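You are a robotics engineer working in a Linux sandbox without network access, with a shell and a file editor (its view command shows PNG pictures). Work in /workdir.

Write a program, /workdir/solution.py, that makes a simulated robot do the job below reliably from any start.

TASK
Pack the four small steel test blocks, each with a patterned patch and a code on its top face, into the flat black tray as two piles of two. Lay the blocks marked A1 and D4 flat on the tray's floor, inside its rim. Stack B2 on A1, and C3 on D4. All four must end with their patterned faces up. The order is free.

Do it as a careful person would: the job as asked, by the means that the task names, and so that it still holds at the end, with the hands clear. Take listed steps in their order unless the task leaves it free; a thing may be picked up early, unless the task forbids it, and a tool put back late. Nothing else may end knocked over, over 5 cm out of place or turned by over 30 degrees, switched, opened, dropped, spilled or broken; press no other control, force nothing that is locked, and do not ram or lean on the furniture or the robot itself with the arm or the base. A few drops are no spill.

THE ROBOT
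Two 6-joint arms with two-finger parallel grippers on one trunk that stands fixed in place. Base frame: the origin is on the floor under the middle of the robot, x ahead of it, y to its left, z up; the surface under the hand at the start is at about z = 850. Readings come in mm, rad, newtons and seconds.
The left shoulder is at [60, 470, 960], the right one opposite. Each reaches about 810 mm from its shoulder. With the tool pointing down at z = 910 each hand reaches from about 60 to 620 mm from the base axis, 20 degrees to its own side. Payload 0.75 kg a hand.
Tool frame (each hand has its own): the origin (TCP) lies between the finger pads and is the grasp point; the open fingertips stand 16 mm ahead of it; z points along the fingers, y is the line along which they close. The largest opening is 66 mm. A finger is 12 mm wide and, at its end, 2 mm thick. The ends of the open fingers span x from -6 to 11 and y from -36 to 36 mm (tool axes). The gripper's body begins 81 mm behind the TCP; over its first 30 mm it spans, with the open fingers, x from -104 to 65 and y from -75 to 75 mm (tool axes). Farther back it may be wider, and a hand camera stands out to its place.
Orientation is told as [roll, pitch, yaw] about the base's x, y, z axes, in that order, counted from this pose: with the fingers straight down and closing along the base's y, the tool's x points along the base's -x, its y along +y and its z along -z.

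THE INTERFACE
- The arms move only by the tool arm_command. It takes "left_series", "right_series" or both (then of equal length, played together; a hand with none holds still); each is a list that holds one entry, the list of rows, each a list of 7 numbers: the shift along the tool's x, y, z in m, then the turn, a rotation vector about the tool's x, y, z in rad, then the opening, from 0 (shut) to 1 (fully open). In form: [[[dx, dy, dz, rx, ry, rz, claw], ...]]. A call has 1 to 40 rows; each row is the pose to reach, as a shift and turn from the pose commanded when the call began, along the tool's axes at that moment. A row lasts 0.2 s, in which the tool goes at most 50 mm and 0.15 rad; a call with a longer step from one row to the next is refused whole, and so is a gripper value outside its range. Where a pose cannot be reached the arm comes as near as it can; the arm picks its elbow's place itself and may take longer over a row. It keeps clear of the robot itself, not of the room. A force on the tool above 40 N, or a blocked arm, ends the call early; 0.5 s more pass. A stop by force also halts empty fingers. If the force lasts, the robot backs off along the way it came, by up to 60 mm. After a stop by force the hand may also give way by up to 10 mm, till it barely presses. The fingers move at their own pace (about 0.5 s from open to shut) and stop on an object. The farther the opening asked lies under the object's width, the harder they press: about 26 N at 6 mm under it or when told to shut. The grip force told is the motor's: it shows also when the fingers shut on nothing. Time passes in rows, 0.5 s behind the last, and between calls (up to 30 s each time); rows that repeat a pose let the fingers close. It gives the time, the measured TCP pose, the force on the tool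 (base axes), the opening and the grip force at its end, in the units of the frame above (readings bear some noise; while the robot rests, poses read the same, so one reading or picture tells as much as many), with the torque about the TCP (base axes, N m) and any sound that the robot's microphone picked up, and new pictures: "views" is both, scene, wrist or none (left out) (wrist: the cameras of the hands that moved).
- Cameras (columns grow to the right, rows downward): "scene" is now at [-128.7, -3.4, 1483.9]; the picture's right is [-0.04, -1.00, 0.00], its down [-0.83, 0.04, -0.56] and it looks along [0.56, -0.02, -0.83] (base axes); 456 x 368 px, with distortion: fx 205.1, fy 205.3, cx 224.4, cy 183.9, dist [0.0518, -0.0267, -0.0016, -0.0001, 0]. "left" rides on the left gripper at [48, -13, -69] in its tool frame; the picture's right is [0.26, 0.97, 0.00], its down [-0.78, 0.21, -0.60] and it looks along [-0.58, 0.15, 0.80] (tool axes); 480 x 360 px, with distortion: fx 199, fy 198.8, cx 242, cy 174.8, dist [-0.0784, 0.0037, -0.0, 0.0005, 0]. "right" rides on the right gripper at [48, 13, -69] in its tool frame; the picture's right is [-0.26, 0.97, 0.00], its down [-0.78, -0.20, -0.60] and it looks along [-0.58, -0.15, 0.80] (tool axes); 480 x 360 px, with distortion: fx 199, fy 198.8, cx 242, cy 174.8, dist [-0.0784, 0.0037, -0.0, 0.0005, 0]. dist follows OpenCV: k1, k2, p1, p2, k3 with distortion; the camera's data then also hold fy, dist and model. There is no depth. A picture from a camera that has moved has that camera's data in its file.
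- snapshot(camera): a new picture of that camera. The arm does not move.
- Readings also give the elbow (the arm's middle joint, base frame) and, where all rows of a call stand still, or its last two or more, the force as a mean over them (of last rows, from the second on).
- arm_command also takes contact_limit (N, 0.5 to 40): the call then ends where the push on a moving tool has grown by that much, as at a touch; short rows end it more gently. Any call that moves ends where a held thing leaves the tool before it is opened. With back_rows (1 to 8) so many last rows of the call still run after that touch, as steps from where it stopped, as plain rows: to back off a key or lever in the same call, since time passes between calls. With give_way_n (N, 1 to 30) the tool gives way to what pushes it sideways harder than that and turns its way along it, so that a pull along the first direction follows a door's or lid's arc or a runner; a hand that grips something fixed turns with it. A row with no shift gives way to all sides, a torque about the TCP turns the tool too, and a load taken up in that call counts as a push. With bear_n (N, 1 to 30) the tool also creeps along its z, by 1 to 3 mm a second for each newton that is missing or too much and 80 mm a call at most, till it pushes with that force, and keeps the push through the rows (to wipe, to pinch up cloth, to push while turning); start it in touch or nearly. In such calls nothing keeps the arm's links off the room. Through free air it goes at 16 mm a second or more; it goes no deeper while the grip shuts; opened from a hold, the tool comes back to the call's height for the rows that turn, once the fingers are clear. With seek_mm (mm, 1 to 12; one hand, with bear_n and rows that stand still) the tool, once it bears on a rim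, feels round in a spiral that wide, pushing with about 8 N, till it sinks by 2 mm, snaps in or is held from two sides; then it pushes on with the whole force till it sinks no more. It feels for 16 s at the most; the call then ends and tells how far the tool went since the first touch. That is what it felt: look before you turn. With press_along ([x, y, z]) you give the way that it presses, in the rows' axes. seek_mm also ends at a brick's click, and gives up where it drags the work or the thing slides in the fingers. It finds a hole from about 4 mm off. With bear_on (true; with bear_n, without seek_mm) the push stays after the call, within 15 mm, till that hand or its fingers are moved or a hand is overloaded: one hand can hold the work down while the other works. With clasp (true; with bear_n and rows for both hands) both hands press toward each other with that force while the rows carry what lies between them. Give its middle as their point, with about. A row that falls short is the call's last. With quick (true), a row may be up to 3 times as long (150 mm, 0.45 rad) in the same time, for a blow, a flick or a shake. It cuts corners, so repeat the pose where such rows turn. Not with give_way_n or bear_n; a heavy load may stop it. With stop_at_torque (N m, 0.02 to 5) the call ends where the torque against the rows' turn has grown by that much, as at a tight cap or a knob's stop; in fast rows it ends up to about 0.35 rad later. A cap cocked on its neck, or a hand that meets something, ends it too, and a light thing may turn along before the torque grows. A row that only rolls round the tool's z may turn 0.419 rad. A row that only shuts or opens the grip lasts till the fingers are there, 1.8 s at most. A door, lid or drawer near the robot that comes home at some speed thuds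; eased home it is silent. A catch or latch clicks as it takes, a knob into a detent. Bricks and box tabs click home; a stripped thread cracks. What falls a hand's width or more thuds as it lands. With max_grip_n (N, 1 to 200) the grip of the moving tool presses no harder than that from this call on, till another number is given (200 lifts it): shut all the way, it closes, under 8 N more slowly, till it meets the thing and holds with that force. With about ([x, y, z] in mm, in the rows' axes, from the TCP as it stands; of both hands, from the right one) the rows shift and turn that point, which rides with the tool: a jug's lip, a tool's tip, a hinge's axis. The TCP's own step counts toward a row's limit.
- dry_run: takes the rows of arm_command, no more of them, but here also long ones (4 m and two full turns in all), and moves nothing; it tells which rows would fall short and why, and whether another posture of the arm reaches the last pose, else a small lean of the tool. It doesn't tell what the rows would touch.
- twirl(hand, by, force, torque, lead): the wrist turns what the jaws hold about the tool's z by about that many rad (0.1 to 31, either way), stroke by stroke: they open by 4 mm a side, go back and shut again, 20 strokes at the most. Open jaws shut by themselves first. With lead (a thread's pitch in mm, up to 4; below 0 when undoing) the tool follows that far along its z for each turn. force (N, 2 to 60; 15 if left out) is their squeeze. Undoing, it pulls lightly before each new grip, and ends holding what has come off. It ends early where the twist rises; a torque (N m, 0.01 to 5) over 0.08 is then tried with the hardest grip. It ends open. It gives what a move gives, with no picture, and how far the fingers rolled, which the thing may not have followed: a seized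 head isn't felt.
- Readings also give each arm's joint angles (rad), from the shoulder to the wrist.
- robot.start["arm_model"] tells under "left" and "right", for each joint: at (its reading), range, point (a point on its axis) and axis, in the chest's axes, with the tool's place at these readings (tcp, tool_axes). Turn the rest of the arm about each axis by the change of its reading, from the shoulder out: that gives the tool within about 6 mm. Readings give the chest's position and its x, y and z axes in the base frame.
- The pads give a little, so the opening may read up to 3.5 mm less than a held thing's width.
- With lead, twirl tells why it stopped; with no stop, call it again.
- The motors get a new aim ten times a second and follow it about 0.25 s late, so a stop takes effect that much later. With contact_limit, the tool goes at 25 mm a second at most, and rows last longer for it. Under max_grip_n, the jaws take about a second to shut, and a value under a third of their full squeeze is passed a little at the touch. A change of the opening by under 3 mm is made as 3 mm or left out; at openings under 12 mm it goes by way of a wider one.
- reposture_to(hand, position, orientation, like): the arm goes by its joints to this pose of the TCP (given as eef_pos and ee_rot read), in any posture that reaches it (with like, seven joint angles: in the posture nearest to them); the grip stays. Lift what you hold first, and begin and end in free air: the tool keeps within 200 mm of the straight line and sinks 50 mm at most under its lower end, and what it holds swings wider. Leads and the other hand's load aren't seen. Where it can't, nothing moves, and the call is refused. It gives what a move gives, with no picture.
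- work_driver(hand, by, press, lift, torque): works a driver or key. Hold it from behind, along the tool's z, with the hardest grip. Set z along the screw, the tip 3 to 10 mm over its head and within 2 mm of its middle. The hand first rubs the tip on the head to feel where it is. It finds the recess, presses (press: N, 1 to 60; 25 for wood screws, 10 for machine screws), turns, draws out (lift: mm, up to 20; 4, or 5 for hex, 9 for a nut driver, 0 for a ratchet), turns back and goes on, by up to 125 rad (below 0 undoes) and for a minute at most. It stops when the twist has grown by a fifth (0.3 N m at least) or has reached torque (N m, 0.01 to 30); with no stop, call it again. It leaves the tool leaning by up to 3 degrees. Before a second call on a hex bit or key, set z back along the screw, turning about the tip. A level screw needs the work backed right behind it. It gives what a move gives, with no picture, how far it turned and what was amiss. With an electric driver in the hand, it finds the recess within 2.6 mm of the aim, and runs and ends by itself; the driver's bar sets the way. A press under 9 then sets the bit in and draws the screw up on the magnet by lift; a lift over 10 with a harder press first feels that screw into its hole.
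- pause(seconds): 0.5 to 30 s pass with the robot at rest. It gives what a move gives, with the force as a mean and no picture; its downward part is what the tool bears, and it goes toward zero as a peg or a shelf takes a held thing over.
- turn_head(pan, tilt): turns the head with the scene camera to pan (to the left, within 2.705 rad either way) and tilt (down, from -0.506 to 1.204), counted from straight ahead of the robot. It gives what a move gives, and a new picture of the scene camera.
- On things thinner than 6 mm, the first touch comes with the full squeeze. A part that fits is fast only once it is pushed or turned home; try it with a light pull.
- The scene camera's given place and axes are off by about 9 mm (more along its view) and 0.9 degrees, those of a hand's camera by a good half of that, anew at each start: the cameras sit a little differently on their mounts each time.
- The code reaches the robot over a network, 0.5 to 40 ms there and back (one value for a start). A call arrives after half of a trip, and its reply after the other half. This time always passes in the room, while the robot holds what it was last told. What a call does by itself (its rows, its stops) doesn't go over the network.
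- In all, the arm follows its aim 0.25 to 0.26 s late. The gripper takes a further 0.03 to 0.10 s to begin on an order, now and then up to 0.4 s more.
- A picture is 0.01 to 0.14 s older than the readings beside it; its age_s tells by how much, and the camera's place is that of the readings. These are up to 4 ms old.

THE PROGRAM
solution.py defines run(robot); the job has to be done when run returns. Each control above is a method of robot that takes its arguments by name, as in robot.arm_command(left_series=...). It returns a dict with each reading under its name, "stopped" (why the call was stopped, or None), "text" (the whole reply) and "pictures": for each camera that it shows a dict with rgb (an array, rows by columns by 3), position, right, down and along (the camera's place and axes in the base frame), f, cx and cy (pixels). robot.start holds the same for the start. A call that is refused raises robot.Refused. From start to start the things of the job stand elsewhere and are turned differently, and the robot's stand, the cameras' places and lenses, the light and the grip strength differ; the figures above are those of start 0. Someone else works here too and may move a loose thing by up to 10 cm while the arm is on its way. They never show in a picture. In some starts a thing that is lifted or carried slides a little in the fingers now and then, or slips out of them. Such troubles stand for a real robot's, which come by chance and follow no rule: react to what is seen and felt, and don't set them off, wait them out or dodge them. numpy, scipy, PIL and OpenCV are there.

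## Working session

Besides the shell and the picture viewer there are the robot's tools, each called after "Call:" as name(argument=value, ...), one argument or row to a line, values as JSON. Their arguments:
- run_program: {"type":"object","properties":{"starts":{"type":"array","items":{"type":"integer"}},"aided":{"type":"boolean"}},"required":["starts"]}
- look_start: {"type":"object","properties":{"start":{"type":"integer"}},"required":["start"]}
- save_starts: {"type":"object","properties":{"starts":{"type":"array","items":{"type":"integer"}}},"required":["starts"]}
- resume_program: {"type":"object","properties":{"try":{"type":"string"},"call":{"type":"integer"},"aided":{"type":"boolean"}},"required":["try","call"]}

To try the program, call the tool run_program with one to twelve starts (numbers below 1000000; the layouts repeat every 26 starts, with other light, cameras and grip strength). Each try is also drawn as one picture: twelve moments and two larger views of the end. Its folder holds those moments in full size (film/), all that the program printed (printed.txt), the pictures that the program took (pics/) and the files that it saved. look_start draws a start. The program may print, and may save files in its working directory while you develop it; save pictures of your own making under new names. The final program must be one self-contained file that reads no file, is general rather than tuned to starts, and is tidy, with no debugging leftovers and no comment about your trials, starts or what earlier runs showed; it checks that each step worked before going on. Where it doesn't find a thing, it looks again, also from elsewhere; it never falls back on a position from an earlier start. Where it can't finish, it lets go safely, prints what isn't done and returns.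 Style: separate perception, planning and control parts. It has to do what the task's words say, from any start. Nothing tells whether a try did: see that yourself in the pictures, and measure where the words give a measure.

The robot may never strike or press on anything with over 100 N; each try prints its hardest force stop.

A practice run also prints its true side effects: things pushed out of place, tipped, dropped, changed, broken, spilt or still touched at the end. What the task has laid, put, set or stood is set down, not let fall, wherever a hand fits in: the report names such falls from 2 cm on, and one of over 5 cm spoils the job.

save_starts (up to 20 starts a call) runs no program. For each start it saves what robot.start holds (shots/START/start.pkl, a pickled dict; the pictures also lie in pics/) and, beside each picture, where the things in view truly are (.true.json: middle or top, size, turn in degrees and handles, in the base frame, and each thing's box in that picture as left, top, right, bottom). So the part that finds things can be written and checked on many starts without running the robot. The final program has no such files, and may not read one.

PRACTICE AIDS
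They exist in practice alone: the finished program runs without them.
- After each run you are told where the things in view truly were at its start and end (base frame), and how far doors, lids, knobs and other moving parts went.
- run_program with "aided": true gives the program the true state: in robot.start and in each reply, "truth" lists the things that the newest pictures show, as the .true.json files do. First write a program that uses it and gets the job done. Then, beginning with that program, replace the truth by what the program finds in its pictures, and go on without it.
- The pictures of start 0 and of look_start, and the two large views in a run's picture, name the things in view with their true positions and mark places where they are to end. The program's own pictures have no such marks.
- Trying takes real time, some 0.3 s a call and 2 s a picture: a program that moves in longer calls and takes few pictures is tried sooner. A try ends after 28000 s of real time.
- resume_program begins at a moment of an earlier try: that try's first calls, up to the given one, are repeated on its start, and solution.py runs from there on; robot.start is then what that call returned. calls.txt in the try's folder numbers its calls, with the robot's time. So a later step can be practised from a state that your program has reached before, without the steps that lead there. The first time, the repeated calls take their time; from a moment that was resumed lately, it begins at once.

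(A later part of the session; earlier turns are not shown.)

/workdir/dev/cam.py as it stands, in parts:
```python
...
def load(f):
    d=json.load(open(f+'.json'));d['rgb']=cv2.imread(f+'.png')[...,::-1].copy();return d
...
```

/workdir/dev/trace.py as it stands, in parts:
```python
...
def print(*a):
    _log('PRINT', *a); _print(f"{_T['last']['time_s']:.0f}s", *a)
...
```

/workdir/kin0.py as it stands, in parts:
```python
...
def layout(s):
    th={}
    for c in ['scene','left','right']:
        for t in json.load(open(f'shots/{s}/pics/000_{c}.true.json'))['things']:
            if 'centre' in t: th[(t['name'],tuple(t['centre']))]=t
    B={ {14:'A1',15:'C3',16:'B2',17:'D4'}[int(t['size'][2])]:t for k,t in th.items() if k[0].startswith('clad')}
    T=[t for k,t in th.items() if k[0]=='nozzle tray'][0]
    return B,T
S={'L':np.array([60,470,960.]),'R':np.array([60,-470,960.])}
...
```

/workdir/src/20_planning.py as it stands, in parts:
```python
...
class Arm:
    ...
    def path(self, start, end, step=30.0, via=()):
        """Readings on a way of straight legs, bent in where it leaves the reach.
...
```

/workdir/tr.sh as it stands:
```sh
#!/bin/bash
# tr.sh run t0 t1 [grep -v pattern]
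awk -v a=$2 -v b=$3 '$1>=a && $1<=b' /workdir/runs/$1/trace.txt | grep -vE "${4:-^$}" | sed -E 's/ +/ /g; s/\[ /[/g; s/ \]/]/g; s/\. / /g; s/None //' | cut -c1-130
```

View /workdir/runs/018_start24/film.png

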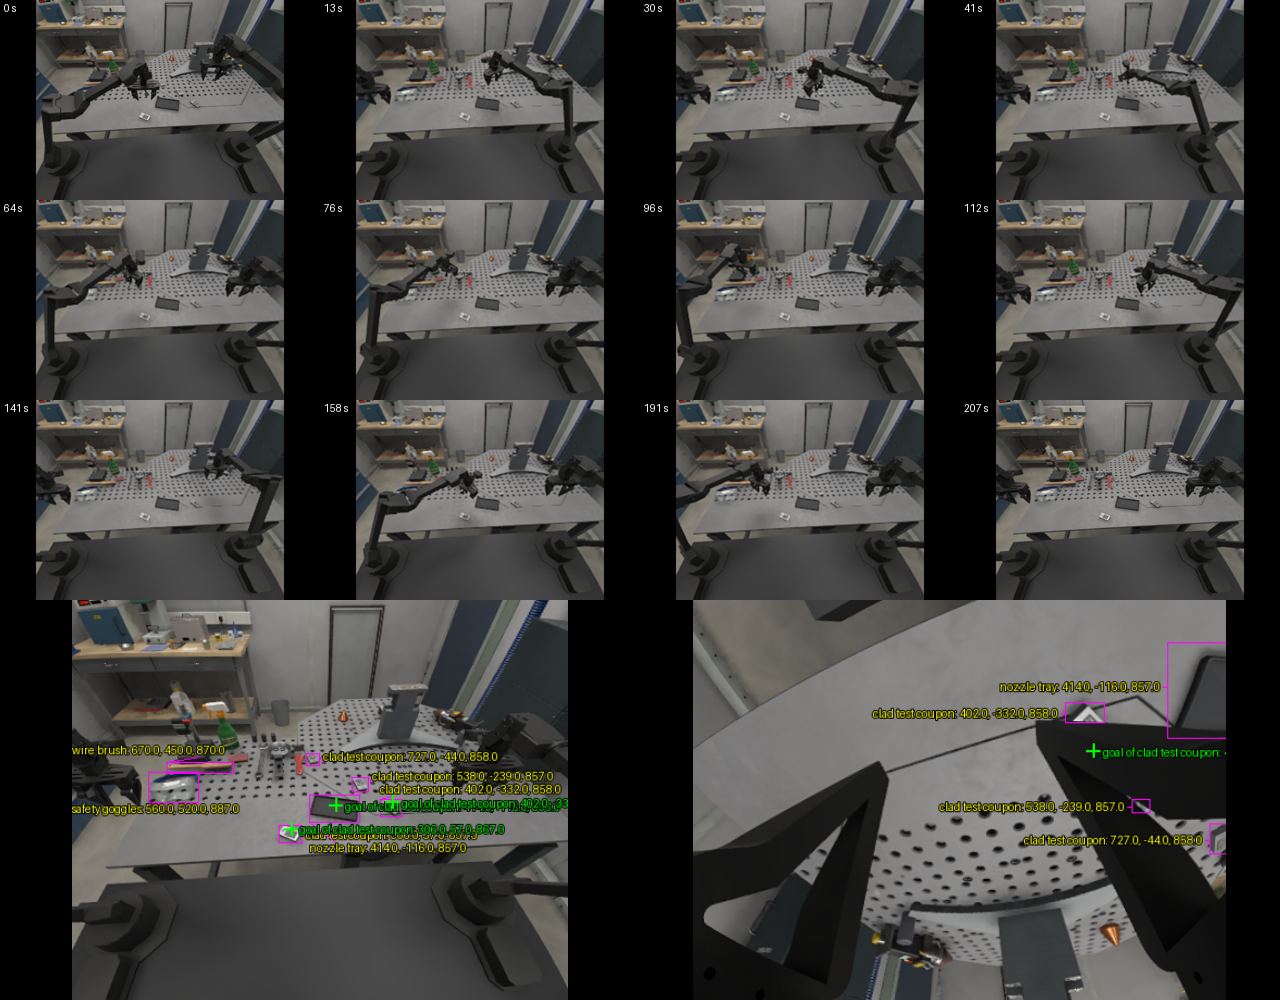

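```bash
cd /workdir && cat dev/t21.py; cat dev/lib.py; cat dev/t16.py; cat kin0.py | head -60
```

```text
from lib import *
L=looks(sys.argv[1]);ims=[]
for n in map(int,sys.argv[2:]):
    l=L[n-1];im=cv2.cvtColor(l['picture']['rgb'],cv2.COLOR_RGB2BGR).copy()
    cv2.putText(im,str(n),(5,20),0,0.7,(0,255,255),2);ims.append(im)
save(ims)
import sys,pickle,re,time;sys.path.insert(0,'/workdir')
for f in('00_head','10_perception','20_planning'): exec(open(f'/workdir/src/{f}.py').read())
np.set_printoptions(precision=1,suppress=True,linewidth=170)
_C={}
def looks(d):
    if d not in _C: _C[d]=pickle.load(open(f'/workdir/runs/{d}/trace.pkl','rb'))['looks']
    return _C[d]
def view_of(L):
    tool=Pose(*L['pose']);v=View(L['picture'],tool@Pose(*L['mount']));v.cover_fingers(tool,L['width']);return v,tool
def draw(im,v,f,sil):
    O=sil(v,f.pose)
    for u,m,iv in zip(v.pixels(f.pose(O.middle)),f.matched,f.in_view):
        if np.abs(u).max()<2000: cv2.circle(im,tuple(np.round(u).astype(int)),1,(0,255,0) if m else (0,0,255) if iv else (255,128,0),-1)
def codes(d):
    out={};c=None
    for l in open(f'/workdir/runs/{d}/trace.txt'):
        m=re.search(r'(TAKE|SLIDE) (\w\w)',l)
        if m: c=m[2]
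        m=re.search(r' look (\d+)',l)
        if m: out[int(m[1])]=c
    return out
def nominal(code,held):
    gs=[g for g in grips(Scene([Arm('left')]),code)]
    return min(gs,key=lambda g:np.linalg.norm(turn_vector(g.held.R@held.R.T))).held
def true_pose(k,x):
    if k=='tray': return Pose.flat(*x['centre'][:2],TABLE_Z,np.radians(x['yaw']))
    return Pose.flat(*x['centre'][:2],x['centre'][2]+THICKNESS[k]/2-PATCH_RISE,np.radians(x['yaw'])+np.pi)
def st(t,f):
    if not f: return '---'
    s=t.step_to(f.pose);return f"{s[:3]} {np.degrees(s[3:])} v{f.in_view.mean():.2f} a{f.agreement:.2f} {f.code or ''}"
def save(ims,c=3,path='/workdir/view/a.png'):
    c=min(c,len(ims))
    while len(ims)%c: ims.append(ims[0]*0)
    cv2.imwrite(path,np.vstack([np.hstack(ims[i:i+c]) for i in range(0,len(ims),c)]))
"""offline planner test; arguments: layouts, or rN for a random layout"""
from lib import *
import json
sys.path.insert(0,'/workdir')
from kin0 import layout
def lean(g): return round(np.degrees(g.held.tilt))
def clutter(s):
    out={}
    for cam in('scene','left','right'):
        for x in json.load(open(f'/workdir/shots/{s}/pics/000_{cam}.true.json'))['things']:
            if 'foot_top_z' in x and 'coupon' not in x['name'] and 'tray' not in x['name']:
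                out[x['name']]=Box(Pose.flat(*x['centre'][:2],850,np.radians(x['yaw'])),np.array(x['size'][:2])/2,x['foot_top_z'][1])
    return out
def near(cl,pts,tag):
    o=''
    for k,b in cl.items():
        g=np.hypot(b.gaps(pts),np.maximum(pts[:,2]-b.top,0)).min()
        if g<20: o+=f' [{tag} {k.split()[-1]} {g:.0f}]'
    return o
def scene_of(a):
    rnd=a[0]=='r';n=int(a.lstrip('r'));s=n%26
    B,T=layout(s);sc=Scene([Arm('left'),Arm('right')],Pose.flat(*T['centre'][:2],TABLE_Z,np.radians(T['yaw'])),True)
    for k,b in B.items(): sc.blocks[k]=on_table(k,*b['centre'][:2],np.radians(b['yaw'])+np.pi)
    if rnd:
        g=np.random.default_rng(n);sc.tray=Pose.flat(*(sc.tray.p+[*g.uniform(-15,15,2),0]),g.uniform(-3.2,3.2))
        for k in B:
            for t in range(500):
                p=on_table(k,*(np.array(B[k]['centre'][:2])+g.uniform(-1,1,2)*(40+t/4)),g.uniform(-3.2,3.2))
                if sc.is_free(k,p,15) and p.p[0]>285 and min(apart(p.p,x) for x in SHOULDERS.values())<715: break
            sc.blocks[k]=p
    return sc,({} if rnd else clutter(s))
if __name__=='__main__':
  for a in sys.argv[1:]:
    sc,cl=scene_of(a);t0=time.time();o=''
    for step in range(16):
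        if not sc.undone(): break
        m=plan_step(sc)
        if m is None: o+=' STUCK';break
        c=m.code;p=sc.blocks[c]
        if isinstance(m,Move):
            o+=f" {c}{m.grip.arm.side[0].upper()}{lean(m.grip)}"
            if not m.grip.lifts:
                o+=f"drag/s{np.degrees(wrap(m.grip.tool(p).yaw-p.yaw,np.pi)):.0f}/{apart(p.p,m.place.p):.0f}/t{np.degrees(wrap(m.place.yaw-p.yaw)):.0f}"
                o+=near(cl,np.vstack([np.r_[m.grip.tool(q)(HAND_POINTS[66.]),q(block_corners(c))] for q in [p]+drag_way(p,m.place)]),'drag')
            else:
                o+=('' if abs((sc.tray.inv()@m.place).R[0,0])<.5 else '=') if m.final else f'>({m.place.p[0]:.0f},{m.place.p[1]:.0f})'
                o+=near(cl,m.grip.tool(p)(HAND_POINTS[66.]),'grip')
            sc.blocks[c]=m.place
            if m.final: assert sc.lies_packed(c,m.place);sc.packed.add(c)
        else:
            t=m.tool(p,0);o+=f" {c}hook-{m.arm.side[0]}{np.degrees(t.tilt):.0f}/s{np.degrees(m.way-m.arm.bearing(p.p)):.0f}/{m.length:.0f}"
            o+=near(cl,np.vstack([m.tool(p,d)(HAND_POINTS[22.]) for d in np.arange(0,m.length,10)]),'hook')
            sc.blocks[c]=m.outcomes(p,m.length)[1]
    else: o+=' LOOP'
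    print(a,o,f'{time.time()-t0:.0f}s',flush=True)
import json,pickle,numpy as np
def layout(s):
    th={}
    for c in ['scene','left','right']:
        for t in json.load(open(f'shots/{s}/pics/000_{c}.true.json'))['things']:
            if 'centre' in t: th[(t['name'],tuple(t['centre']))]=t
    B={ {14:'A1',15:'C3',16:'B2',17:'D4'}[int(t['size'][2])]:t for k,t in th.items() if k[0].startswith('clad')}
    T=[t for k,t in th.items() if k[0]=='nozzle tray'][0]
    return B,T
S={'L':np.array([60,470,960.]),'R':np.array([60,-470,960.])}
def need(p,yaw,arm,roll=0,lim=598):
    u=np.array([np.cos(yaw),np.sin(yaw),0]);v=np.array([-u[1],u[0],0])
    for th in range(0,61):
        for sg in (1,-1):
          for sr in (1,-1):
            t=np.radians(th*sg); r=np.radians(roll*sr)
            z=np.sin(t)*u+np.cos(t)*(np.sin(r)*v-np.cos(r)*np.array([0,0,1]))
            W=np.array([p[0],p[1],866])-200*z
            if np.linalg.norm(W-S[arm])<lim: return th
    return None
if __name__=='__main__':
  for s in range(26):
    B,T=layout(s)
    o=f"{s:2d} tray R{np.hypot(*(np.array(T['centre'])-S['R'])[:2]):4.0f} L{np.hypot(*(np.array(T['centre'])-S['L'])[:2]):4.0f} |"
    for k in ['A1','B2','C3','D4']:
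        t=B[k];p=np.array(t['centre']);y=np.radians(t['yaw'])
        d=(p-S['R'])[:2]; al=abs((np.degrees(np.arctan2(d[1],d[0])-y)+90)%180-90)
        f=lambda x:'--' if x is None else f'{x:2d}'
        o+=f" {k} r{np.hypot(*d):4.0f} a{al:3.0f} R{f(need(p,y,'R'))}/{f(need(p,y,'R',8))} L{f(need(p,y,'L'))}/{f(need(p,y,'L',8))} |"
    print(o)
```

```bash
cd /workdir && grep -n -i "press" src_v1/*.py src_v2/*.py | head -20; grep -l -i "SLIDE.*press" runs/*/trace.txt; grep -h "SLIDE" runs/*/trace.txt | awk '{print $5}' | sort | uniq -c; python3 - <<E
import pickle
s=pickle.load(open('shots/0/start.pkl','rb'))
for j in s['arm_model']['right']['joints'] if 'joints' in s['arm_model']['right'] else [s['arm_model']['right']]: print(j)
E
ls dev
```

```text
src_v1/30_control.py:135:        """Stops pressing, then opens."""
src_v1/30_control.py:373:        pressed = hand.pose.shifted(-UP * 14)
src_v1/30_control.py:374:        hand.move(pressed, 10.0, touching=True)
src_v1/30_control.py:375:        hand.move(pressed.shifted(slide.shift), 10.0, touching=True)
src_v2/20_planning.py:399:    Two fingertips hook behind it or, where they do not reach that far, press on its top.
src_v2/20_planning.py:438:    """The shortest free slide after which a block is easy to grip or, if it only was pressed on, to hook."""
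src_v2/30_control.py:148:        """Stops pressing, then opens."""
runs/014_start17/trace.txt
runs/014_start4/trace.txt
     45 hook
      5 lean
      6 press
{'at': [0.66898, -0.01431, 0.0, 1.38509, 0.00122, 1.78216, 0.66776], 'range': [[-3.05433, 3.05433], [-1.81514, 1.22173], [0.0, 0.0], [0.03491, 3.10669], [-3.05433, 3.05433], [-1.8326, 2.19911], [-3.05433, 3.05433]], 'point': [[60.0, -470.0, -48.0], [60.0, -470.0, 0.0], [60.0, -470.0, 0.0], [103.4, -435.7, 300.8], [257.1, -314.2, 340.5], [334.0, -253.4, 360.4], [333.0, -254.0, 255.7]], 'axis': [[0.0, 0.0, 1.0], [-0.6202, 0.7844, 0.0], [0.0, 0.0, 0.0], [-0.6202, 0.7844, 0.0], [0.7688, 0.6078, 0.1986], [-0.6204, 0.7843, 0.0013], [-0.0097, -0.0061, -0.9999]], 'slides': [False, False, False, False, False, False, False], 'tcp': [332.1, -254.6, 160.7], 'tool_axes': [[-1.0, -0.0006, 0.0089], [-0.0007, 1.0, -0.0061], [-0.0089, -0.0061, -0.9999]]}
base.py
cam.py
e1.py
e2.py
e3.py
e4.py
e5.py
ed.py
fing.pkl
fr.npy
kin.py
lags.pkl
lib.py
lk.py
mounts.pkl
obs.pkl
obs2.pkl
p1.py
plot.py
t1.py
t10.py
t11.py
t12.py
t13.py
t14.py
t15.py
t16.py
t17.py
t18.py
t19.py
t2.py
t20.py
t21.py
t22.py
t23.py
t24.py
t25.py
t26.py
t27.py
t3.py
t30.py
t31.py
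t32.py
t33.py
t34.py
t35.py
t36.py
t37.py
t4.py
t5.py
t6.py
t7.py
t8.py
t9.py
trace.py
```

```bash
cd /workdir && python3 - <<E
import sys;sys.path.insert(0,'.')
from kin0 import *
g=np.random.default_rng(0)
D=[];D0=[]
for s in range(26):
    B,T=layout(s)
    for k,b in B.items():
        p=np.array(b['centre'][:2]);D0.append(min(np.hypot(*(p-x[:2])) for x in S.values()))
        for i in range(500):
            a=g.uniform(0,6.283);q=p+g.uniform(50,100)*np.array([np.cos(a),np.sin(a)])
            D.append(min(np.hypot(*(q-x[:2])) for x in S.values()))
D=np.array(D);print(np.sort(D0)[-25:].round())
for t in (700,720,730,740,750,760,770,780,790,800): print(t,(D>t).mean().round(4))
E
```

```text
[638. 638. 638. 646. 648. 650. 652. 654. 654. 655. 655. 656. 668. 669.
 669. 674. 677. 680. 687. 689. 692. 703. 708. 710. 711.]
700 0.0811
720 0.0508
730 0.0386
740 0.0281
750 0.0206
760 0.0139
770 0.0085
780 0.0047
790 0.0022
800 0.0007
```

```bash
cd /workdir && sed -n 390,470p src_v2/20_planning.py; grep -n "def slide" -A32 src_v2/30_control.py; for r in 014_start17 014_start4; do echo $r; grep -E "SLIDE|TAKE|PRINT|END" runs/$r/trace.txt | cut -c1-150 | head -24; done
```

```text
    """The spots of the search, those of one hand after those of the other, beginning near the given ones."""
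    start = near[0] if near else np.array([480.0, -130.0, TABLE_Z])
    return sorted(SEARCH_SPOTS, key=lambda spot: (spot[1] * start[1] < 0, apart(spot, start)))


@dataclass
class Slide:
    """A block that no grip can take is drawn over the table, against the heading `way`.

    Two fingertips hook behind it or, where they do not reach that far, press on its top.
    """
    code: str
    arm: Arm
    way: float
    hooked: bool
    length: float = 0.0
    cost: float = 0.0

    @property
    def ahead(self):
        return turn(UP * self.way)[:, 0]

    @property
    def depth(self):
        """How far below the block's top the tips are sent."""
        return THICKNESS[self.code] - 4.0 if self.hooked else 24.0

    def far_side(self, block):
        """How far beyond the block's middle both tips are clear of it."""
        ahead, across = (vector @ block.R[:, :2] for vector in (self.ahead, np.cross(UP, self.ahead)))
        starts = np.outer((1, -1), across) * (HOOK_OPENING / 2 + 2)
        return ((BLOCK_HALF - np.sign(ahead) * starts) / (np.abs(ahead) + 1e-6)).min(1).max() + 9.0

    def tool(self, block, drawn=0.0):
        """The tips level with the block's top, and the hand as upright as an easy reach allows."""
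        tip = block.p + UP * PATCH_RISE + self.ahead * (self.hooked * self.far_side(block) - drawn)
        for lean in np.radians(np.arange(10, 55.1, 1.5)):
            axes = tool_axes(self.way, lean)
            tool = Pose(axes, tip - axes @ [TIP_X[1], 0, TIP_Z])
            if self.arm.span(self.arm.as_read(tool)) < LONGEST_SPAN - 14:
                break
        return tool

    def effort(self, block, slack=0.0):
        return self.arm.effort(self.tool(block), slack)


def plan_slide(scene, code):
    """The shortest free slide after which a block is easy to grip or, if it only was pressed on, to hook."""
    pose, slides = scene.blocks[code], []
    boxes = [box for box in scene.boxes([code]) if box.top > pose.p[2] - face_height(code) + 3]
    room = [min(14.0, box.gaps(pose(FOOTPRINT)).min()) - 0.5 for box in boxes]
    for arm, swerve, hooked in product(scene.arms, np.radians(range(-180, 180, 15)), (True, False)):
        slide = Slide(code, arm, arm.bearing(pose.p) + swerve, hooked)
        start = slide.tool(pose)
        base_cost = arm.effort(start) + start.tilt + abs(swerve) / 4 + scene.failure_cost(arm, start) + 1.5 * (not hooked)
        # Two tips turn the side that they meet square to the way.
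        squared = Pose.flat(*pose.p, pose.yaw + hooked * wrap(slide.way - pose.yaw, np.pi / 2))
        for length in range(0, 171 if hooked else 71, 10):
            tool = slide.tool(pose, length)
            ends = [block.shifted(-length * slide.ahead) for block in (pose, squared if length > 20 else pose)]
            if (base_cost + arm.effort(tool) == np.inf
                    or not has_room(tool.shifted(-UP * slide.depth * hooked), HOOK_OPENING, boxes, 4.0)
                    or any(box.gaps(end(FOOTPRINT)).min() < least for box, least in zip(boxes, room) for end in ends)):
                break
            if length > 0:
                after = sum(min([grip.cost for grip in grips_at(scene, code, end) if grip.effort(end, -12) < np.inf]
                                + [3.0 - length / 100]) for end in ends)
                slides.append(replace(slide, length=length, cost=base_cost + length / 200 + after))
    return cheapest(slides)


def plan_step(scene):
    """The easiest move of a block, the lower ones first; else a slide; else a move that clears the tray."""
    def moves(codes, aside):
        for code in codes:
            yield plan_move(scene, code, scene.blocks[code], grips_at(scene, code, scene.blocks[code]), aside)

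    due = [code for code in scene.undone() if code in BASES] or scene.undone()
    stray = [code for code in scene.undone() if scene.in_tray(scene.blocks[code])]
    return (cheapest(moves(due, False)) or cheapest(moves(stray, True))
395:    def slide(self, slide):
396-        scene, code, hand = self.scene, slide.code, slide.arm
397-        self.close_in(code, slide)
398-        block = scene.blocks[code]
399-        tools = [slide.tool(block, drawn) for drawn in np.arange(0, slide.length + 1, 10.0)]
400-        hand.set_opening(HOOK_OPENING)
401-        hand.reach(tools[0].shifted(UP * 10), 3.0)
402-        scene.forget(code)
403-        scene.last_seen[code] = block.p - slide.ahead * slide.length
404-        hand.move(tools[0], step=10.0)
405-        hand.move(*(tool.shifted(-UP * slide.depth) for tool in tools), step=12.0, onward=True)
406-        hand.move(tools[-1].shifted(UP * 15 + slide.ahead * 6 * slide.hooked), step=10.0, onward=True)
407-
408-    def advance(self):
409-        """Makes one move or slide; a way of taking a block that fails is avoided from then on."""
410-        scene, plan = self.scene, plan_step(self.scene)
411-        if plan is None:
412-            raise Unfinished("no way found to take the next block")
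413-        means = plan if isinstance(plan, Slide) else plan.grip
414-        tool = means.tool(scene.blocks[plan.code])
415-        try:
416-            if means is plan:
417-                return self.slide(plan)
418-            self.take(plan.code, means)
419-        except Trouble:
420-            scene.failures.append((means.arm, tool))
421-            raise
422-        self.deliver(plan)
423-        return self.check_place(means.arm, plan.code)
424-
425-    def confirm(self):
426-        """A last look at both piles."""
427-        scene = self.scene
014_start17
  78.6 TAKE D4 right lean 10 [ 428.4 -242.8  865.5] y37.8 t0.0
 117.2 TAKE A1 right lean 40 [428.8  91.1 862.5] y26.7 t0.0
 154.0 TAKE C3 right lean 15 [ 572.  -311.   863.5] y176.0 t0.0
 182.6 SLIDE B2 right press lean 44 [-32.3 -23.6  -0. ] [625.4 -56.9 864.5] y-15.4 t0.0
 188.7 PRINT B2 lies otherwise than planned for
 188.7 SLIDE B2 right hook lean 55 [-27.9 -11.1  -0. ] [615.6 -56.1 864.5] y164.0 t0.0
 208.9 SLIDE B2 right hook lean 52 [-9.2 -3.8 -0. ] [591.4 -60.4 864.5] y156.6 t0.0
 219.7 PRINT B2 lies otherwise than planned for
 219.7 SLIDE B2 right hook lean 53 [-9.3 -3.7 -0. ] [603.1 -68.4 864.5] y-23.9 t0.0
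 229.1 PRINT B2 lies otherwise than planned for
 229.1 SLIDE B2 right press lean 36 [-15.9 -12.1  -0. ] [591.9 -63.4 864.5] y156.0 t0.0
 251.1 SLIDE B2 right press lean 37 [-3.8 -9.3 -0. ] [580.5 -67.  864.5] y156.3 t0.0
 273.7 PRINT Not done: B2 not seen packed (no way found to take the next block).
 280.9 END cpu 97 looks 43
014_start4
  41.8 TAKE D4 right lean 0 [ 333.7 -313.4  865.5] y80.8 t0.0
  76.0 TAKE A1 left lean 0 [412.3 205.1 862.5] y53.2 t0.0
 116.5 TAKE A1 right lean 15 [311.5  72.4 862.5] y30.2 t0.0
 148.7 TAKE B2 left lean 40 [529.9  12.6 864.5] y-73.7 t0.0
 170.9 PRINT a block slipped from the left hand
 194.9 TAKE B2 left lean 20 [428.3  14.5 873.7] y-21.0 t16.7
 236.6 TAKE B2 right lean 15 [315.8  68.7 864.5] y-149.7 t0.0
 262.9 PRINT the goal of B2 is not free or beyond reach
 278.8 TAKE D4 right lean 0 [ 397.7 -112.3  879. ] y17.1 t3.4
 283.1 PRINT D4 lies otherwise than planned for
 283.1 TAKE B2 right lean 5 [ 456.9 -208.4  864.5] y-149.9 t0.0
 309.8 SLIDE C3 right hook lean 40 [-141.8  -74.2   -0. ] [ 640.5 -166.4  863.5] y-53.1 t0.0
 339.6 TAKE C3 right lean 15 [ 501.  -235.6  863.5] y-63.2 t0.0
 361.2 PRINT a block slipped from the right hand
 365.7 SLIDE C3 right press lean 10 [-15.7 -12.3  -0. ] [ 433.5 -177.1  863.5] y-162.9 t0.0
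 390.1 TAKE D4 right lean 15 [ 387.4 -112.5  877.3] y-163.4 t3.2
 395.9 PRINT D4 lies otherwise than planned for
 395.9 TAKE C3 right lean 0 [ 424.8 -184.1  863.5] y-161.5 t0.0
 403.3 PRINT the fingers have no room beside C3
 403.3 SLIDE C3 right hook lean 10 [-27.6 -11.6  -0. ] [ 423.7 -187.5  863.5] y-161.4 t0.0
 414.1 PRINT C3 lies otherwise than planned for
 414.1 TAKE B2 right lean 5 [389.9 -31.2 884.5] y15.6 t1.4
 419.7 PRINT B2 lies otherwise than planned for
 419.7 TAKE C3 right lean 15 [ 423.4 -186.1  863.5] y-162.3 t0.0
```

```bash
cd /workdir && ./tr.sh 014_start17 229 274 "level|crept"; ./tr.sh 014_start4 365 391 "level|crept"
```

```text
 229.1 look 37 r [606.9 -59.2 901.] 
 229.1 block B2 [591.5 -63.4 865.2] y156.0 t0.7 view 0.77 agr 0.92 ([589.0, -60.0, 858.0], -23.0, 0)
 229.1 PRINT B2 lies otherwise than planned for
 229.1 SLIDE B2 right press lean 36 [-15.9 -12.1 -0.] [591.9 -63.4 864.5] y156.0 t0.0
 233.2 move r [581.6 -68.9 922.5] err [0.4 1.5 0.3] [0.1 -0.3 0.1] span 520 F 26 Fz -5
 233.9 move r [567.9 -72.8 935.] err [-0.4 1.5 0.6] [0.1 -0.2 0.] span 509 F 25 Fz -3
 235.3 move r [548.4 -96.7 957.6] err [1.6 0.8 3.9] [0.1 -0.7 0.2] span 526 F 10 Fz -10
 236.0 look 38 r [549.9 -95.8 963.6] 
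 236.0 block B2 [592.5 -61.7 865.1] y155.7 t0.5 view 1.00 agr 1.00 r ([589.0, -60.0, 858.0], -23.0, 0)
 238.8 move r [575.9 -74.2 908.8] err [-0.2 0.5 0.9] [0.3 -0.2 0.1] span 544 F 24 Fz 0
 239.6 look 39 r [576 -73.4 909.8] 
 239.6 block B2 [591.4 -62 865.2] y155.6 t0.1 view 1.00 agr 1.00 r ([589.0, -60.0, 858.0], -23.0, 0)
 242.8 move r [589.4 -63.6 894.3] err [-0.3 -0.4 0.1] [-0.1 0.2 0.1] span 559 F 28 Fz -1
 243.8 move r [589.4 -63.6 884.3] err [0.6 -0.8 2.1] [0.1 -0.2 -0.1] span 557 F 13 Fz 9
 245.3 move r o [575.1 -74.6 860.5] err [6.9 5.6 25.9] [2 -2.5 -0.1] span 558 F 2 Fz -1
 246.7 move r o [575.1 -74.6 899.5] err [2 0.2 0.9] [0.1 -0.1 -0.1] span 563 F 9 Fz -9
 247.8 move r [563.3 -84.9 930.9] err [2 -0.2 3.8] [0.5 -0.4 0.] span 554 F 29 Fz -1
 248.9 move r [565.1 -85.2 935.] err [-1.2 -1.8 -1.1] [-0.5 0.5 -0.1] span 554 F 31 Fz 2
 250.4 move r [533.6 -106.4 1004.9] err [-0.4 1.1 5.8] [0.3 -0.7 -0.2] span 575 F 10 Fz -9
 251.1 look 40 r [533.2 -105.5 1012.] 
 251.1 block B2 [581.1 -67.7 862.3] y156.3 t0.4 view 1.00 agr 1.00 r ([580.0, -66.0, 858.0], -23.0, 0)
 251.1 block [756.2 5.9 871.4] y11.1 t19.0 view 1.00 agr 0.79 
 251.1 SLIDE B2 right press lean 37 [-3.8 -9.3 -0.] [580.5 -67 864.5] y156.3 t0.0
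 257.7 move r [558.9 -119.9 956.2] err [-1.2 -1.6 -0.8] [-0.2 0 -0.4] span 532 F 7 Fz 6
 258.4 look 41 r [557.5 -121.1 955.2] 
 258.4 block B2 [582.4 -66.7 868.1] y155.8 t0.6 view 1.00 agr 0.90 r ([580.0, -66.0, 858.0], -23.0, 0)
 261.3 move r [574.2 -87 908.2] err [-1.7 0.1 -4.7] [-0.3 0.8 0.] span 551 F 24 Fz 1
 262.0 look 42 r [574 -85.2 904.3] 
 262.0 block B2 [582 -67.9 866.1] y156.4 t0.6 view 1.00 agr 0.92 r ([580.0, -66.0, 858.0], -23.0, 0)
 265.3 move r [581.2 -71.1 894.2] err [0.1 1.4 -0.7] [-0 0.1 0.1] span 561 F 27 Fz -1
 266.0 move r [581.2 -71.1 884.2] err [1.4 1.8 1.5] [0.3 -0.3 -0.1] span 560 F 9 Fz 6
 267.4 move r o [577.7 -79.5 860.3] err [5.5 6.8 25.6] [2 -1.7 -0.4] span 559 F 3 Fz 0
 268.7 move r o [577.7 -79.5 899.3] err [0.9 -0.8 -2.7] [-0.2 0.3 0.1] span 562 F 10 Fz -9
 269.8 move r [571.1 -99 925.2] err [0.7 1.1 4.5] [0.3 -0.5 -0.] span 553 F 28 Fz -2
 271.1 move r [570.4 -101.4 935.] err [-0.7 0.2 0.2] [0.1 0.2 0.2] span 552 F 29 Fz -2
 273.0 move r [535.4 -109.9 1004.3] err [-0.1 -0.8 -1.8] [0.1 0.1 0.1] span 572 F 30 Fz -9
 273.7 look 43 r [535.1 -110.4 1002.8] 
 273.7 block B2 [580.8 -72.3 860.2] y157.6 t0.6 view 1.00 agr 1.00 r ([580.0, -70.0, 858.0], -22.0, 0)
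 273.7 PRINT Not done: B2 not seen packed (no way found to take the next block).
 365.0 move r [425.1 -161.3 971.8] err [0.8 -2.3 8.4] [0.7 -1.2 0.2] span 517 F 17 Fz -4
 365.7 look 45 r [426.2 -163.6 980.4] 
 365.7 block C3 [436.8 -178.7 864.4] y-162.9 t1.8 view 1.00 agr 0.98 r ([435.0, -181.0, 857.0], 17.0, 0)
 365.7 block D4 [405.7 -110.1 873.2] y16.4 t1.3 view 0.88 agr 1.00 r ([405.0, -112.0, 862.0], -164.0, 0)
 365.7 block B2 [377.7 -27.6 878.] y13.0 t4.2 view 0.62 agr 0.80 ([380.0, -35.0, 876.0], 15.0, 0)
 365.7 tray [388.8 -71.9 851.7] y106.5 t0.5 view 0.73 agr 0.89 ([388.0, -74.0, 857.0], -74.0, 0)
 365.7 SLIDE C3 right press lean 10 [-15.7 -12.3 -0.] [433.5 -177.1 863.5] y-162.9 t0.0
 374.7 move r [425.6 -183.3 971.3] err [0.3 0.8 4.9] [0.4 -0.8 0.4] span 471 F 18 Fz 1
 375.4 look 46 r [425.1 -183.3 975.3] 
 375.4 block C3 [432.6 -175.9 865.3] y-162.7 t0.7 view 1.00 agr 1.00 r ([435.0, -181.0, 857.0], 17.0, 0)
 375.4 block B2 [375.6 -29.5 887.] y-163.3 t2.9 view 0.77 agr 0.86 r ([380.0, -35.0, 876.0], 15.0, 0)
 375.4 block D4 [401.5 -107.9 875.3] y16.9 t1.5 view 0.90 agr 1.00 ([405.0, -112.0, 862.0], -164.0, 0)
 375.4 tray [382.2 -63 852.8] y106.8 t0.6 view 0.50 agr 0.96 ([388.0, -74.0, 857.0], -74.0, 0)
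 378.3 move r [434.2 -175.6 912.2] err [0.2 -1.1 5.1] [0.5 -1 -0.2] span 460 F 5 Fz 5
 379.0 look 47 r [434.7 -177.1 916.] 
 379.0 block C3 [434.4 -176.3 863.8] y-162.6 t0.7 view 1.00 agr 1.00 r ([435.0, -181.0, 857.0], 17.0, 0)
 379.0 block D4 [391.6 -115.4 877.1] y-163.9 t1.9 view 0.65 agr 0.81 ([405.0, -112.0, 862.0], -164.0, 0)
 379.0 tray [388.1 -66.8 849.4] y107.1 t0.7 view 0.33 agr 0.94 ([388.0, -74.0, 857.0], -74.0, 0)
 382.4 move r [438.6 -173.5 892.6] err [0.9 0.7 1.5] [-0.1 -0.3 0.2] span 460 F 14 Fz 2
 383.4 move r [438.6 -173.5 882.6] err [0.4 0.8 2.2] [0.5 -0.1 0.] span 457 F 12 Fz 11
 384.9 move r o [422.9 -185.8 858.6] err [9.3 7.7 26.9] [2.8 -3.6 -0.3] span 434 F 21 Fz 11
 386.2 move r o [422.9 -185.8 897.6] err [0.4 1.3 4.9] [0.4 -0.4 0.1] span 442 F 10 Fz -10
 387.4 move r [418.3 -188.5 937.] err [-0.5 -0.2 5.7] [0.3 -0.7 0.2] span 448 F 8 Fz -8
 388.3 move r [417.8 -188.7 942.6] err [0.2 1.2 3.2] [0.1 0.3 -0.1] span 450 F 7 Fz -7
 389.4 move r [418.5 -189.3 1013.5] err [-0.1 -1.8 2.8] [0.2 -0.4 0.1] span 515 F 15 Fz -4
 390.1 look 48 r [418.7 -191 1017.2] 
 390.1 block C3 [423 -187.2 860.9] y-162.2 t1.1 view 1.00 agr 1.00 r ([424.0, -190.0, 857.0], 18.0, 0)
 390.1 block D4 [390.5 -116 876.5] y-163.4 t3.1 view 0.85 agr 0.83 ([405.0, -112.0, 862.0], -164.0, 0)
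 390.1 tray [386.1 -71.2 849.3] y106.3 t0.7 view 0.73 agr 1.00 ([388.0, -74.0, 857.0], -74.0, 0)
 390.1 TAKE D4 right lean 15 [387.4 -112.5 877.3] y-163.4 t3.2
```

```bash
cd /workdir/dev && python3 t21.py 018_start24 4 5 6 7 9 10
```

```text
(no output)
```

View /workdir/view/a.png

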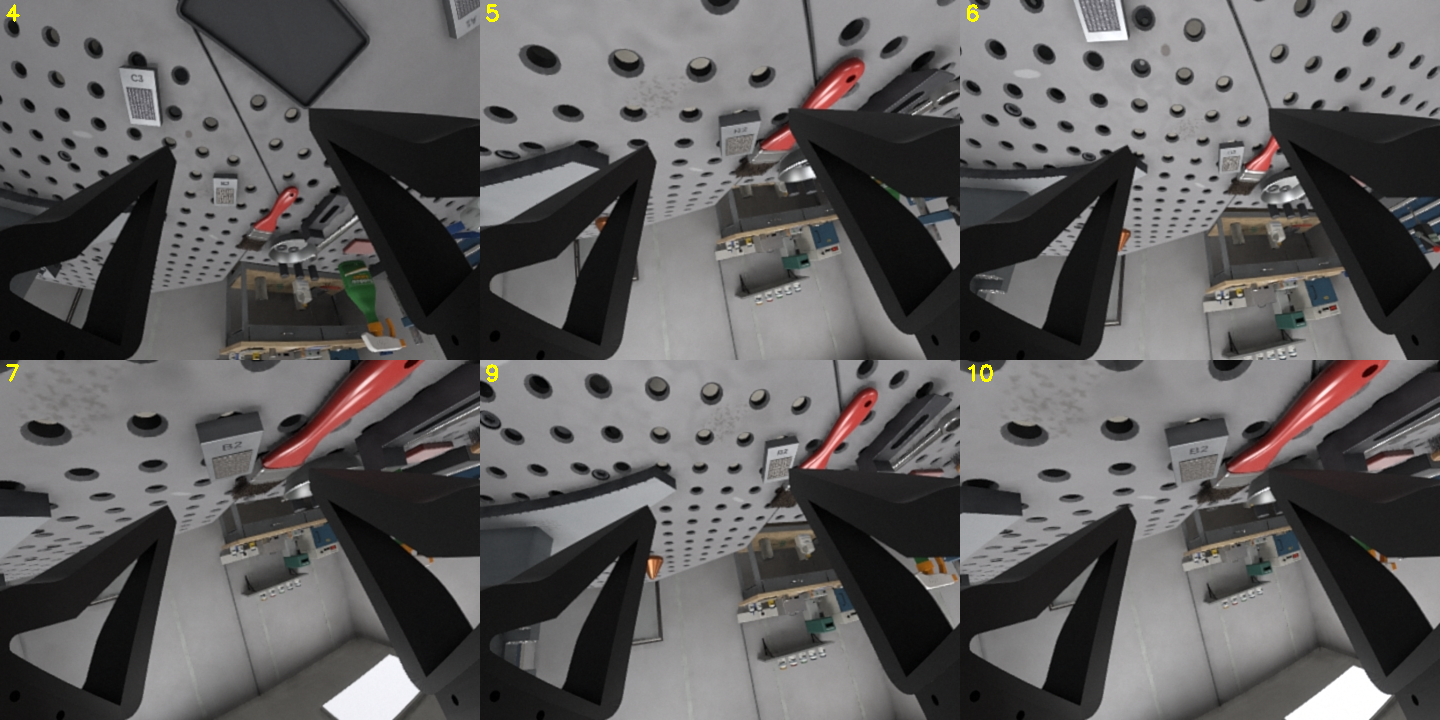

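```bash
cd /workdir && ./tr.sh 018_start10 22 40 "level|crept"; echo; ./tr.sh 018_start10 88 135 "level|crept"; grep -E "TAKE|DRAG|SLIDE|PLACED|PRINT|END" runs/018_start10/trace.txt | cut -c1-140
```

```text
 23.7 move r [378.8 -405.8 960.4] err [-0.2 1.2 0.9] [0.3 0.1 -0.3] span 374 F 15 Fz 2
 24.4 look 5 r [377.8 -405.2 961.4] 
 24.4 block D4 [361.3 -413.3 861.] y108.0 t4.7 view 1.00 agr 1.00 r ([361.0, -413.0, 858.0], -75.0, 0)
 27.6 move r [367.1 -409.6 900.4] err [-0.5 -0.6 -0.8] [0.4 0.2 -0.2] span 342 F 6 Fz 6
 28.3 look 6 r [366.5 -410.1 898.7] 
 28.3 block D4 [363.2 -409.5 868.5] y108.4 t4.7 view 1.00 agr 0.94 r ([361.0, -413.0, 858.0], -75.0, 0)
 31.8 move r [362.9 -414.7 880.4] err [0.2 -0.9 0.5] [-0.4 0.2 0.2] span 322 F 13 Fz -3
 32.5 move r [362.9 -414.7 870.4] err [-1.3 -0.9 -0.9] [0.5 -0.3 -0.4] span 314 F 10 Fz 10
 33.2 PRINT stopped in row 1 (right hand): the force on the tool passed its limit at 40 N (the readings are from after the stop); 
 33.2 letgo at [358.6 -416.4 869.3]
 36.5 move r [359.2 -416.5 904.6] err [1.3 -0.5 3.] [0.3 -0.6 -0.] span 328 F 11 Fz -11
 37.7 move r [360.4 -417.3 935.] err [0.2 -0 1.] [0.2 -0.3 0.1] span 341 F 10 Fz -10

 88.4 move r [300 -470 1060.] err [-0.8 -2.5 0.6] [-0.2 -0.4 0.2] span 376 F 10 Fz -10
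 93.6 move l [374.6 129.8 956.9] err [-1.4 -0.1 0.9] [0 0.6 0.2] span 498 F 18 Fz -3
 94.3 look 13 l [373.4 128.9 957.8] 
 94.3 block A1 [368.2 103.2 858.1] y-131.4 t1.0 view 1.00 agr 1.00 r ([367.0, 102.0, 857.0], 47.0, 0)
 97.9 move l [376.5 109.9 900.5] err [-1.2 -0.5 -3.2] [0 0.6 -0.2] span 497 F 18 Fz 0
 98.6 look 14 l [375.6 109 896.8] 
 98.6 block A1 [367 102.3 864.2] y-131.5 t0.6 view 1.00 agr 1.00 r ([367.0, 102.0, 857.0], 47.0, 0)
 101.3 move l [367.2 102.7 882.4] err [1.2 -0.1 -0.3] [-0.2 0.2 -0.3] span 492 F 7 Fz 6
 102.1 move l [367.2 102.7 872.4] err [-1.2 0.2 -1.3] [-0 -0.3 -0.3] span 487 F 10 Fz 9
 103.5 taken [366.8 102.1 870.9] 39.8 24.9 ([367.0, 102.0, 857.0], 47.0, 0)
 103.5 LINEUP A1 [334.9 -72.1 865.5] y-32.2 t0.0
 105.0 move l L [366.9 102.1 904.4] err [2.2 0.6 1.8] [0 -0.2 -0.] span 498 F 12 Fz -12
 111.0 move l L [315.6 -69.5 909.5] err [-2.4 -1.9 5.6] [-0.5 0.5 -0.] span 564 F 29 Fz -6
 111.7 look 15 l [313.2 -72.4 915.5] 
 111.7 held [0.3 0.2 -3.] [0.4 -0.5 -0.3]
 111.7 refit D4 [295.7 -147 874.5] y-34.3 t1.3 view 0.85 agr 0.83 ([297.0, -148.0, 862.0], 144.0, 0)
 111.7 tray [322.4 -117.9 855.4] y57.1 t1.7 view 0.48 agr 1.00 ([318.0, -115.0, 857.0], 55.0, 0)
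 111.7 PRINT the goal of A1 is not free or beyond reach
 125.0 move l L [314.8 69.4 901.6] err [0.2 -0.8 1.] [-0.2 0.2 0.] span 442 F 21 Fz -5
 125.7 look 16 l [314.7 69.3 902.6] 
 125.7 held [0.1 0.1 -0.] [-0.3 0 0.]
 125.7 SET A1 relay [315 70 862.5] y-90.0 t0.0 tool [314.7 69.3 869.7]
 127.0 move l L [314.7 69.3 896.7] err [0 -0.4 1.6] [-0.3 -0.2 0.1] span 440 F 3 Fz 2
 127.9 move l L [314.7 69.3 881.7] err [-1.6 0.4 -0.4] [0.1 0.4 -0.3] span 436 F 5 Fz 4
 128.7 move l Lo [314.7 69.3 879.2] err [-1.6 0.4 -0.4] [0.1 0.4 -0.3] span 436 F 6 Fz 4
 129.4 move l Lo [314.7 69.3 876.7] err [-0.6 0.6 -0.4] [0.1 0.5 -0.3] span 436 F 5 Fz 4
 130.1 move l Lo [314.7 69.3 874.2] err [0 0.1 -0.6] [0.1 0.4 -0.2] span 435 F 5 Fz 4
 130.8 move l Lo [314.7 69.3 871.7] err [-0.4 0.6 -0.2] [0.1 0.4 -0.3] span 434 F 7 Fz 6
 131.5 move l Lo [314.7 69.3 869.2] err [0.5 -0.3 2.3] [-0.2 0.2 -0.] span 434 F 8 Fz 7
 132.2 move l Lo [314.7 69.3 866.7] err [0.7 -0.7 3.6] [-0.3 0.2 0.2] span 434 F 9 Fz 8
 132.2 letgo at [315.4 68.6 870.3]
 134.9 move l [315.4 80.1 903.] err [-1.2 3.7 -3.5] [0.6 0.7 0.] span 432 F 9 Fz -9
  15.5 TAKE D4 right lean 0 [ 377.8 -402.6  865.5] y107.1 t0.0
  33.2 PRINT stopped in row 1 (right hand): the force on the tool passed its limit at 40 N (the readings are from after the stop); the comma
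  41.7 TAKE D4 right lean 0 [ 355.8 -412.6  865.5] y106.9 t0.0
  83.1 PLACED D4 True off [ 2.2  0.8 -0.2] y-0.8 t0.4 ([297.0, -148.0, 862.0], 144.0, 0)
  83.1 TAKE A1 left lean 20 [354.3 105.7 862.5] y-130.2 t0.0
 111.7 PRINT the goal of A1 is not free or beyond reach
 136.7 PLACED A1 False off [-109.3  -97.9   -3. ] y34.0 t0.0 ([314.0, 68.0, 857.0], 89.0, 0)
 136.7 TAKE A1 right lean 15 [317.8  68.  862.5] y-89.5 t0.0
 160.6 PRINT a block slipped from the right hand
 170.0 TAKE A1 right lean 15 [324.3  65.3 862.5] y-86.3 t0.0
 186.1 PRINT A1 lies otherwise than planned for
 186.1 TAKE A1 left lean 30 [404.9  64.1 862.5] y-87.6 t0.0
 225.6 PLACED A1 True off [ 1.5 -2.8 -0.7] y-0.4 t1.1 ([340.0, -84.0, 861.0], 145.0, 0)
 225.6 TAKE C3 right lean 25 [ 611.9 -195.1  863.5] y-137.4 t0.0
 266.6 PLACED C3 True off [-2.2 -3.5  2.2] y-0.7 t0.9 ([295.0, -148.0, 878.0], 144.0, 0)
 266.6 TAKE B2 right lean 45 [556.  -37.5 864.5] y-113.1 t0.0
 303.0 PLACED B2 True off [ 2.2 -0.2  1.1] y0.5 t0.2 ([342.0, -87.0, 876.0], 145.0, 0)
 311.3 PRINT Done: B2 lies on A1 and C3 on D4, in the tray.
 317.7 END cpu 95 looks 35
```

```bash
cd /workdir && ./tr.sh 018_start10 0 62 "crept" | cut -c1-150; grep -n "33.2 PRINT" runs/018_start10/trace.txt; sed -n 1,40p runs/018_start10/calls.txt | cut -c1-200
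```

```text
 0.0 look 1 l [290.6 10.9 1070.3] 
 0.0 block A1 [371.1 109.5 860.4] y-129.9 t2.3 view 0.92 agr 0.98 r ([367.0, 102.0, 857.0], 47.0, 0)
 0.0 block [570.9 -29.9 864.3] y-113.4 t1.7 view 1.00 agr 0.85 r 
 0.0 tray [331.4 -110.7 844.] y57.7 t1.3 view 0.90 agr 1.00 ([318.0, -115.0, 857.0], 55.0, 0)
 0.0 level by [-1.3 0.2] 3.4 now [-0.8 -1 -0.] 3.4
 0.0 look 2 r [306.4 -284.9 1142.5] 
 0.0 block D4 [378.2 -403 864.5] y107.1 t0.8 view 1.00 agr 0.98 r ([361.0, -413.0, 858.0], -75.0, 0)
 0.0 block [610.9 -190.2 890.] y-134.9 t1.8 view 0.77 agr 0.76 r 
 8.5 move l [300 470 1060.] err [-0.1 0.7 1.] [-0.5 0 -0.3] span 385 F 11 Fz 6
 11.4 move r [545.1 -59.7 945.4] err [0.4 -1 -2.] [-0.2 0.1 0.] span 574 F 27 Fz -4
 12.1 look 3 r [546.2 -60 943.1] 
 12.1 block B2 [560.4 -36.9 865.] y-113.0 t3.3 view 1.00 agr 1.00 r ([559.0, -45.0, 858.0], 65.0, 0)
 12.1 block [627.5 -200.5 863.3] y42.6 t2.6 view 0.58 agr 0.86 
 12.1 level by [-0.5 3.2] 0.4 now [1.7 2.8 -0.] 0.4
 14.8 move r [469.7 -138.4 1039.5] err [2.7 -0.1 -2.] [0.2 -0.3 -0.4] span 575 F 6 Fz -5
 15.5 look 4 r [471.6 -139.3 1038.7] 
 15.5 block A1 [354.2 106.1 862.1] y-130.2 t0.8 view 1.00 agr 1.00 r ([367.0, 102.0, 857.0], 47.0, 0)
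 15.5 block C3 [614.2 -195.5 860.6] y-137.4 t0.8 view 0.56 agr 1.00 r ([614.0, -207.0, 857.0], 41.0, 0)
 15.5 TAKE D4 right lean 0 [377.8 -402.6 865.5] y107.1 t0.0
 23.7 move r [378.8 -405.8 960.4] err [-0.2 1.2 0.9] [0.3 0.1 -0.3] span 374 F 15 Fz 2
 24.4 look 5 r [377.8 -405.2 961.4] 
 24.4 block D4 [361.3 -413.3 861.] y108.0 t4.7 view 1.00 agr 1.00 r ([361.0, -413.0, 858.0], -75.0, 0)
 24.4 level by [3.9 -2.7] 5.5 now [5 -0.7 0.1] 5.9
 27.6 move r [367.1 -409.6 900.4] err [-0.5 -0.6 -0.8] [0.4 0.2 -0.2] span 342 F 6 Fz 6
 28.3 look 6 r [366.5 -410.1 898.7] 
 28.3 block D4 [363.2 -409.5 868.5] y108.4 t4.7 view 1.00 agr 0.94 r ([361.0, -413.0, 858.0], -75.0, 0)
 28.3 level by [-3.9 2.7] -3.3 now [1.7 2.8 0.] 2.6
 31.8 move r [362.9 -414.7 880.4] err [0.2 -0.9 0.5] [-0.4 0.2 0.2] span 322 F 13 Fz -3
 32.5 move r [362.9 -414.7 870.4] err [-1.3 -0.9 -0.9] [0.5 -0.3 -0.4] span 314 F 10 Fz 10
 33.2 PRINT stopped in row 1 (right hand): the force on the tool passed its limit at 40 N (the readings are from after the stop); 
 33.2 letgo at [358.6 -416.4 869.3]
 36.5 move r [359.2 -416.5 904.6] err [1.3 -0.5 3.] [0.3 -0.6 -0.] span 328 F 11 Fz -11
 37.7 move r [360.4 -417.3 935.] err [0.2 -0 1.] [0.2 -0.3 0.1] span 341 F 10 Fz -10
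 41.0 move r [361.8 -411.5 1015.5] err [-0.1 1 3.2] [-0.3 -0.2 0.3] span 392 F 9 Fz -9
 41.7 look 7 r [361.8 -410.4 1019.1] 
 41.7 block D4 [356.9 -411.9 865.5] y106.9 t0.5 view 1.00 agr 1.00 r ([356.0, -414.0, 858.0], -75.0, 0)
 41.7 level by [-0.2 0.4] -0.1 now [1.6 3.2 -0.] 2.6
 41.7 TAKE D4 right lean 0 [355.8 -412.6 865.5] y106.9 t0.0
 50.5 move r [354.8 -409.4 960.4] err [1.2 -1.3 -1.3] [-0.2 -0.2 0.4] span 350 F 7 Fz 7
 51.2 look 8 r [355.9 -410.7 958.8] 
 51.2 block D4 [355.9 -411.7 865.8] y107.0 t1.0 view 1.00 agr 0.98 r ([356.0, -414.0, 858.0], -75.0, 0)
 51.2 level by [-0.8 -0.5] -0.3 now [0.7 2.8 -0.] 2.2
 54.1 move r [355.7 -409.8 900.4] err [0.2 -0.4 -0.9] [0.1 -0.1 0.] span 322 F 7 Fz 7
 54.8 look 9 r [355.8 -410.2 898.5] 
 54.8 block D4 [357.4 -411.9 866.] y107.5 t1.0 view 1.00 agr 0.94 r ([356.0, -414.0, 858.0], -75.0, 0)
 54.8 level by [0.2 -0.9] -0.5 now [0.8 1.9 -0.] 1.7
 57.6 move r [356.9 -408.6 880.4] err [0.3 -1.3 0.7] [-0 -0.4 0.2] span 319 F 7 Fz 6
 58.3 move r [356.9 -408.6 870.4] err [-1.9 1 -1.5] [-0.2 0.2 -0.1] span 314 F 8 Fz 7
 59.0 move r [356.9 -408.6 870.4] err [-0 1.3 -0.6] [0.1 -0 -0.1] span 316 F 10 Fz -2
 60.4 taken [358.1 -407.4 871.] 39.8 24.8 ([358.0, -414.0, 859.0], -75.0, 0)
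 60.4 LINEUP D4 [309.1 -149.5 868.5] y-32.3 t0.0
 61.9 move r L [358.1 -407.4 902.4] err [1.3 -0.5 0.2] [-0.1 -0.3 0.] span 330 F 14 Fz -14
30:  33.2 PRINT stopped in row 1 (right hand): the force on the tool passed its limit at 40 N (the readings are from after the stop); the commanded pose is now the measured one
1 7.8 s arm_command
2 8.5 s arm_command
3 11.4 s arm_command
4 12.1 s arm_command
5 14.8 s arm_command
6 15.5 s arm_command
7 22.6 s arm_command
8 23.7 s arm_command
9 24.4 s arm_command
10 27.6 s arm_command
11 28.3 s arm_command
12 31.8 s arm_command
13 32.5 s arm_command
14 33.2 s arm_command
15 34.4 s arm_command
16 35.4 s arm_command
17 36.5 s arm_command
18 37.7 s arm_command
19 41.0 s arm_command
20 41.7 s arm_command
21 50.5 s arm_command
22 51.2 s arm_command
23 54.1 s arm_command
24 54.8 s arm_command
25 57.6 s arm_command
26 58.3 s arm_command
27 59.0 s arm_command
28 60.4 s arm_command
29 61.9 s arm_command
30 66.1 s arm_command
31 68.6 s arm_command
32 69.3 s arm_command
33 71.7 s arm_command
34 72.4 s arm_command
35 74.1 s arm_command
36 75.0 s arm_command
37 75.8 s arm_command
38 76.5 s arm_command
39 77.2 s arm_command
40 77.9 s arm_command
```

```bash
cd /workdir/dev && python3 t21.py 018_start10 5 6 7
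```

```text
(no output)
```

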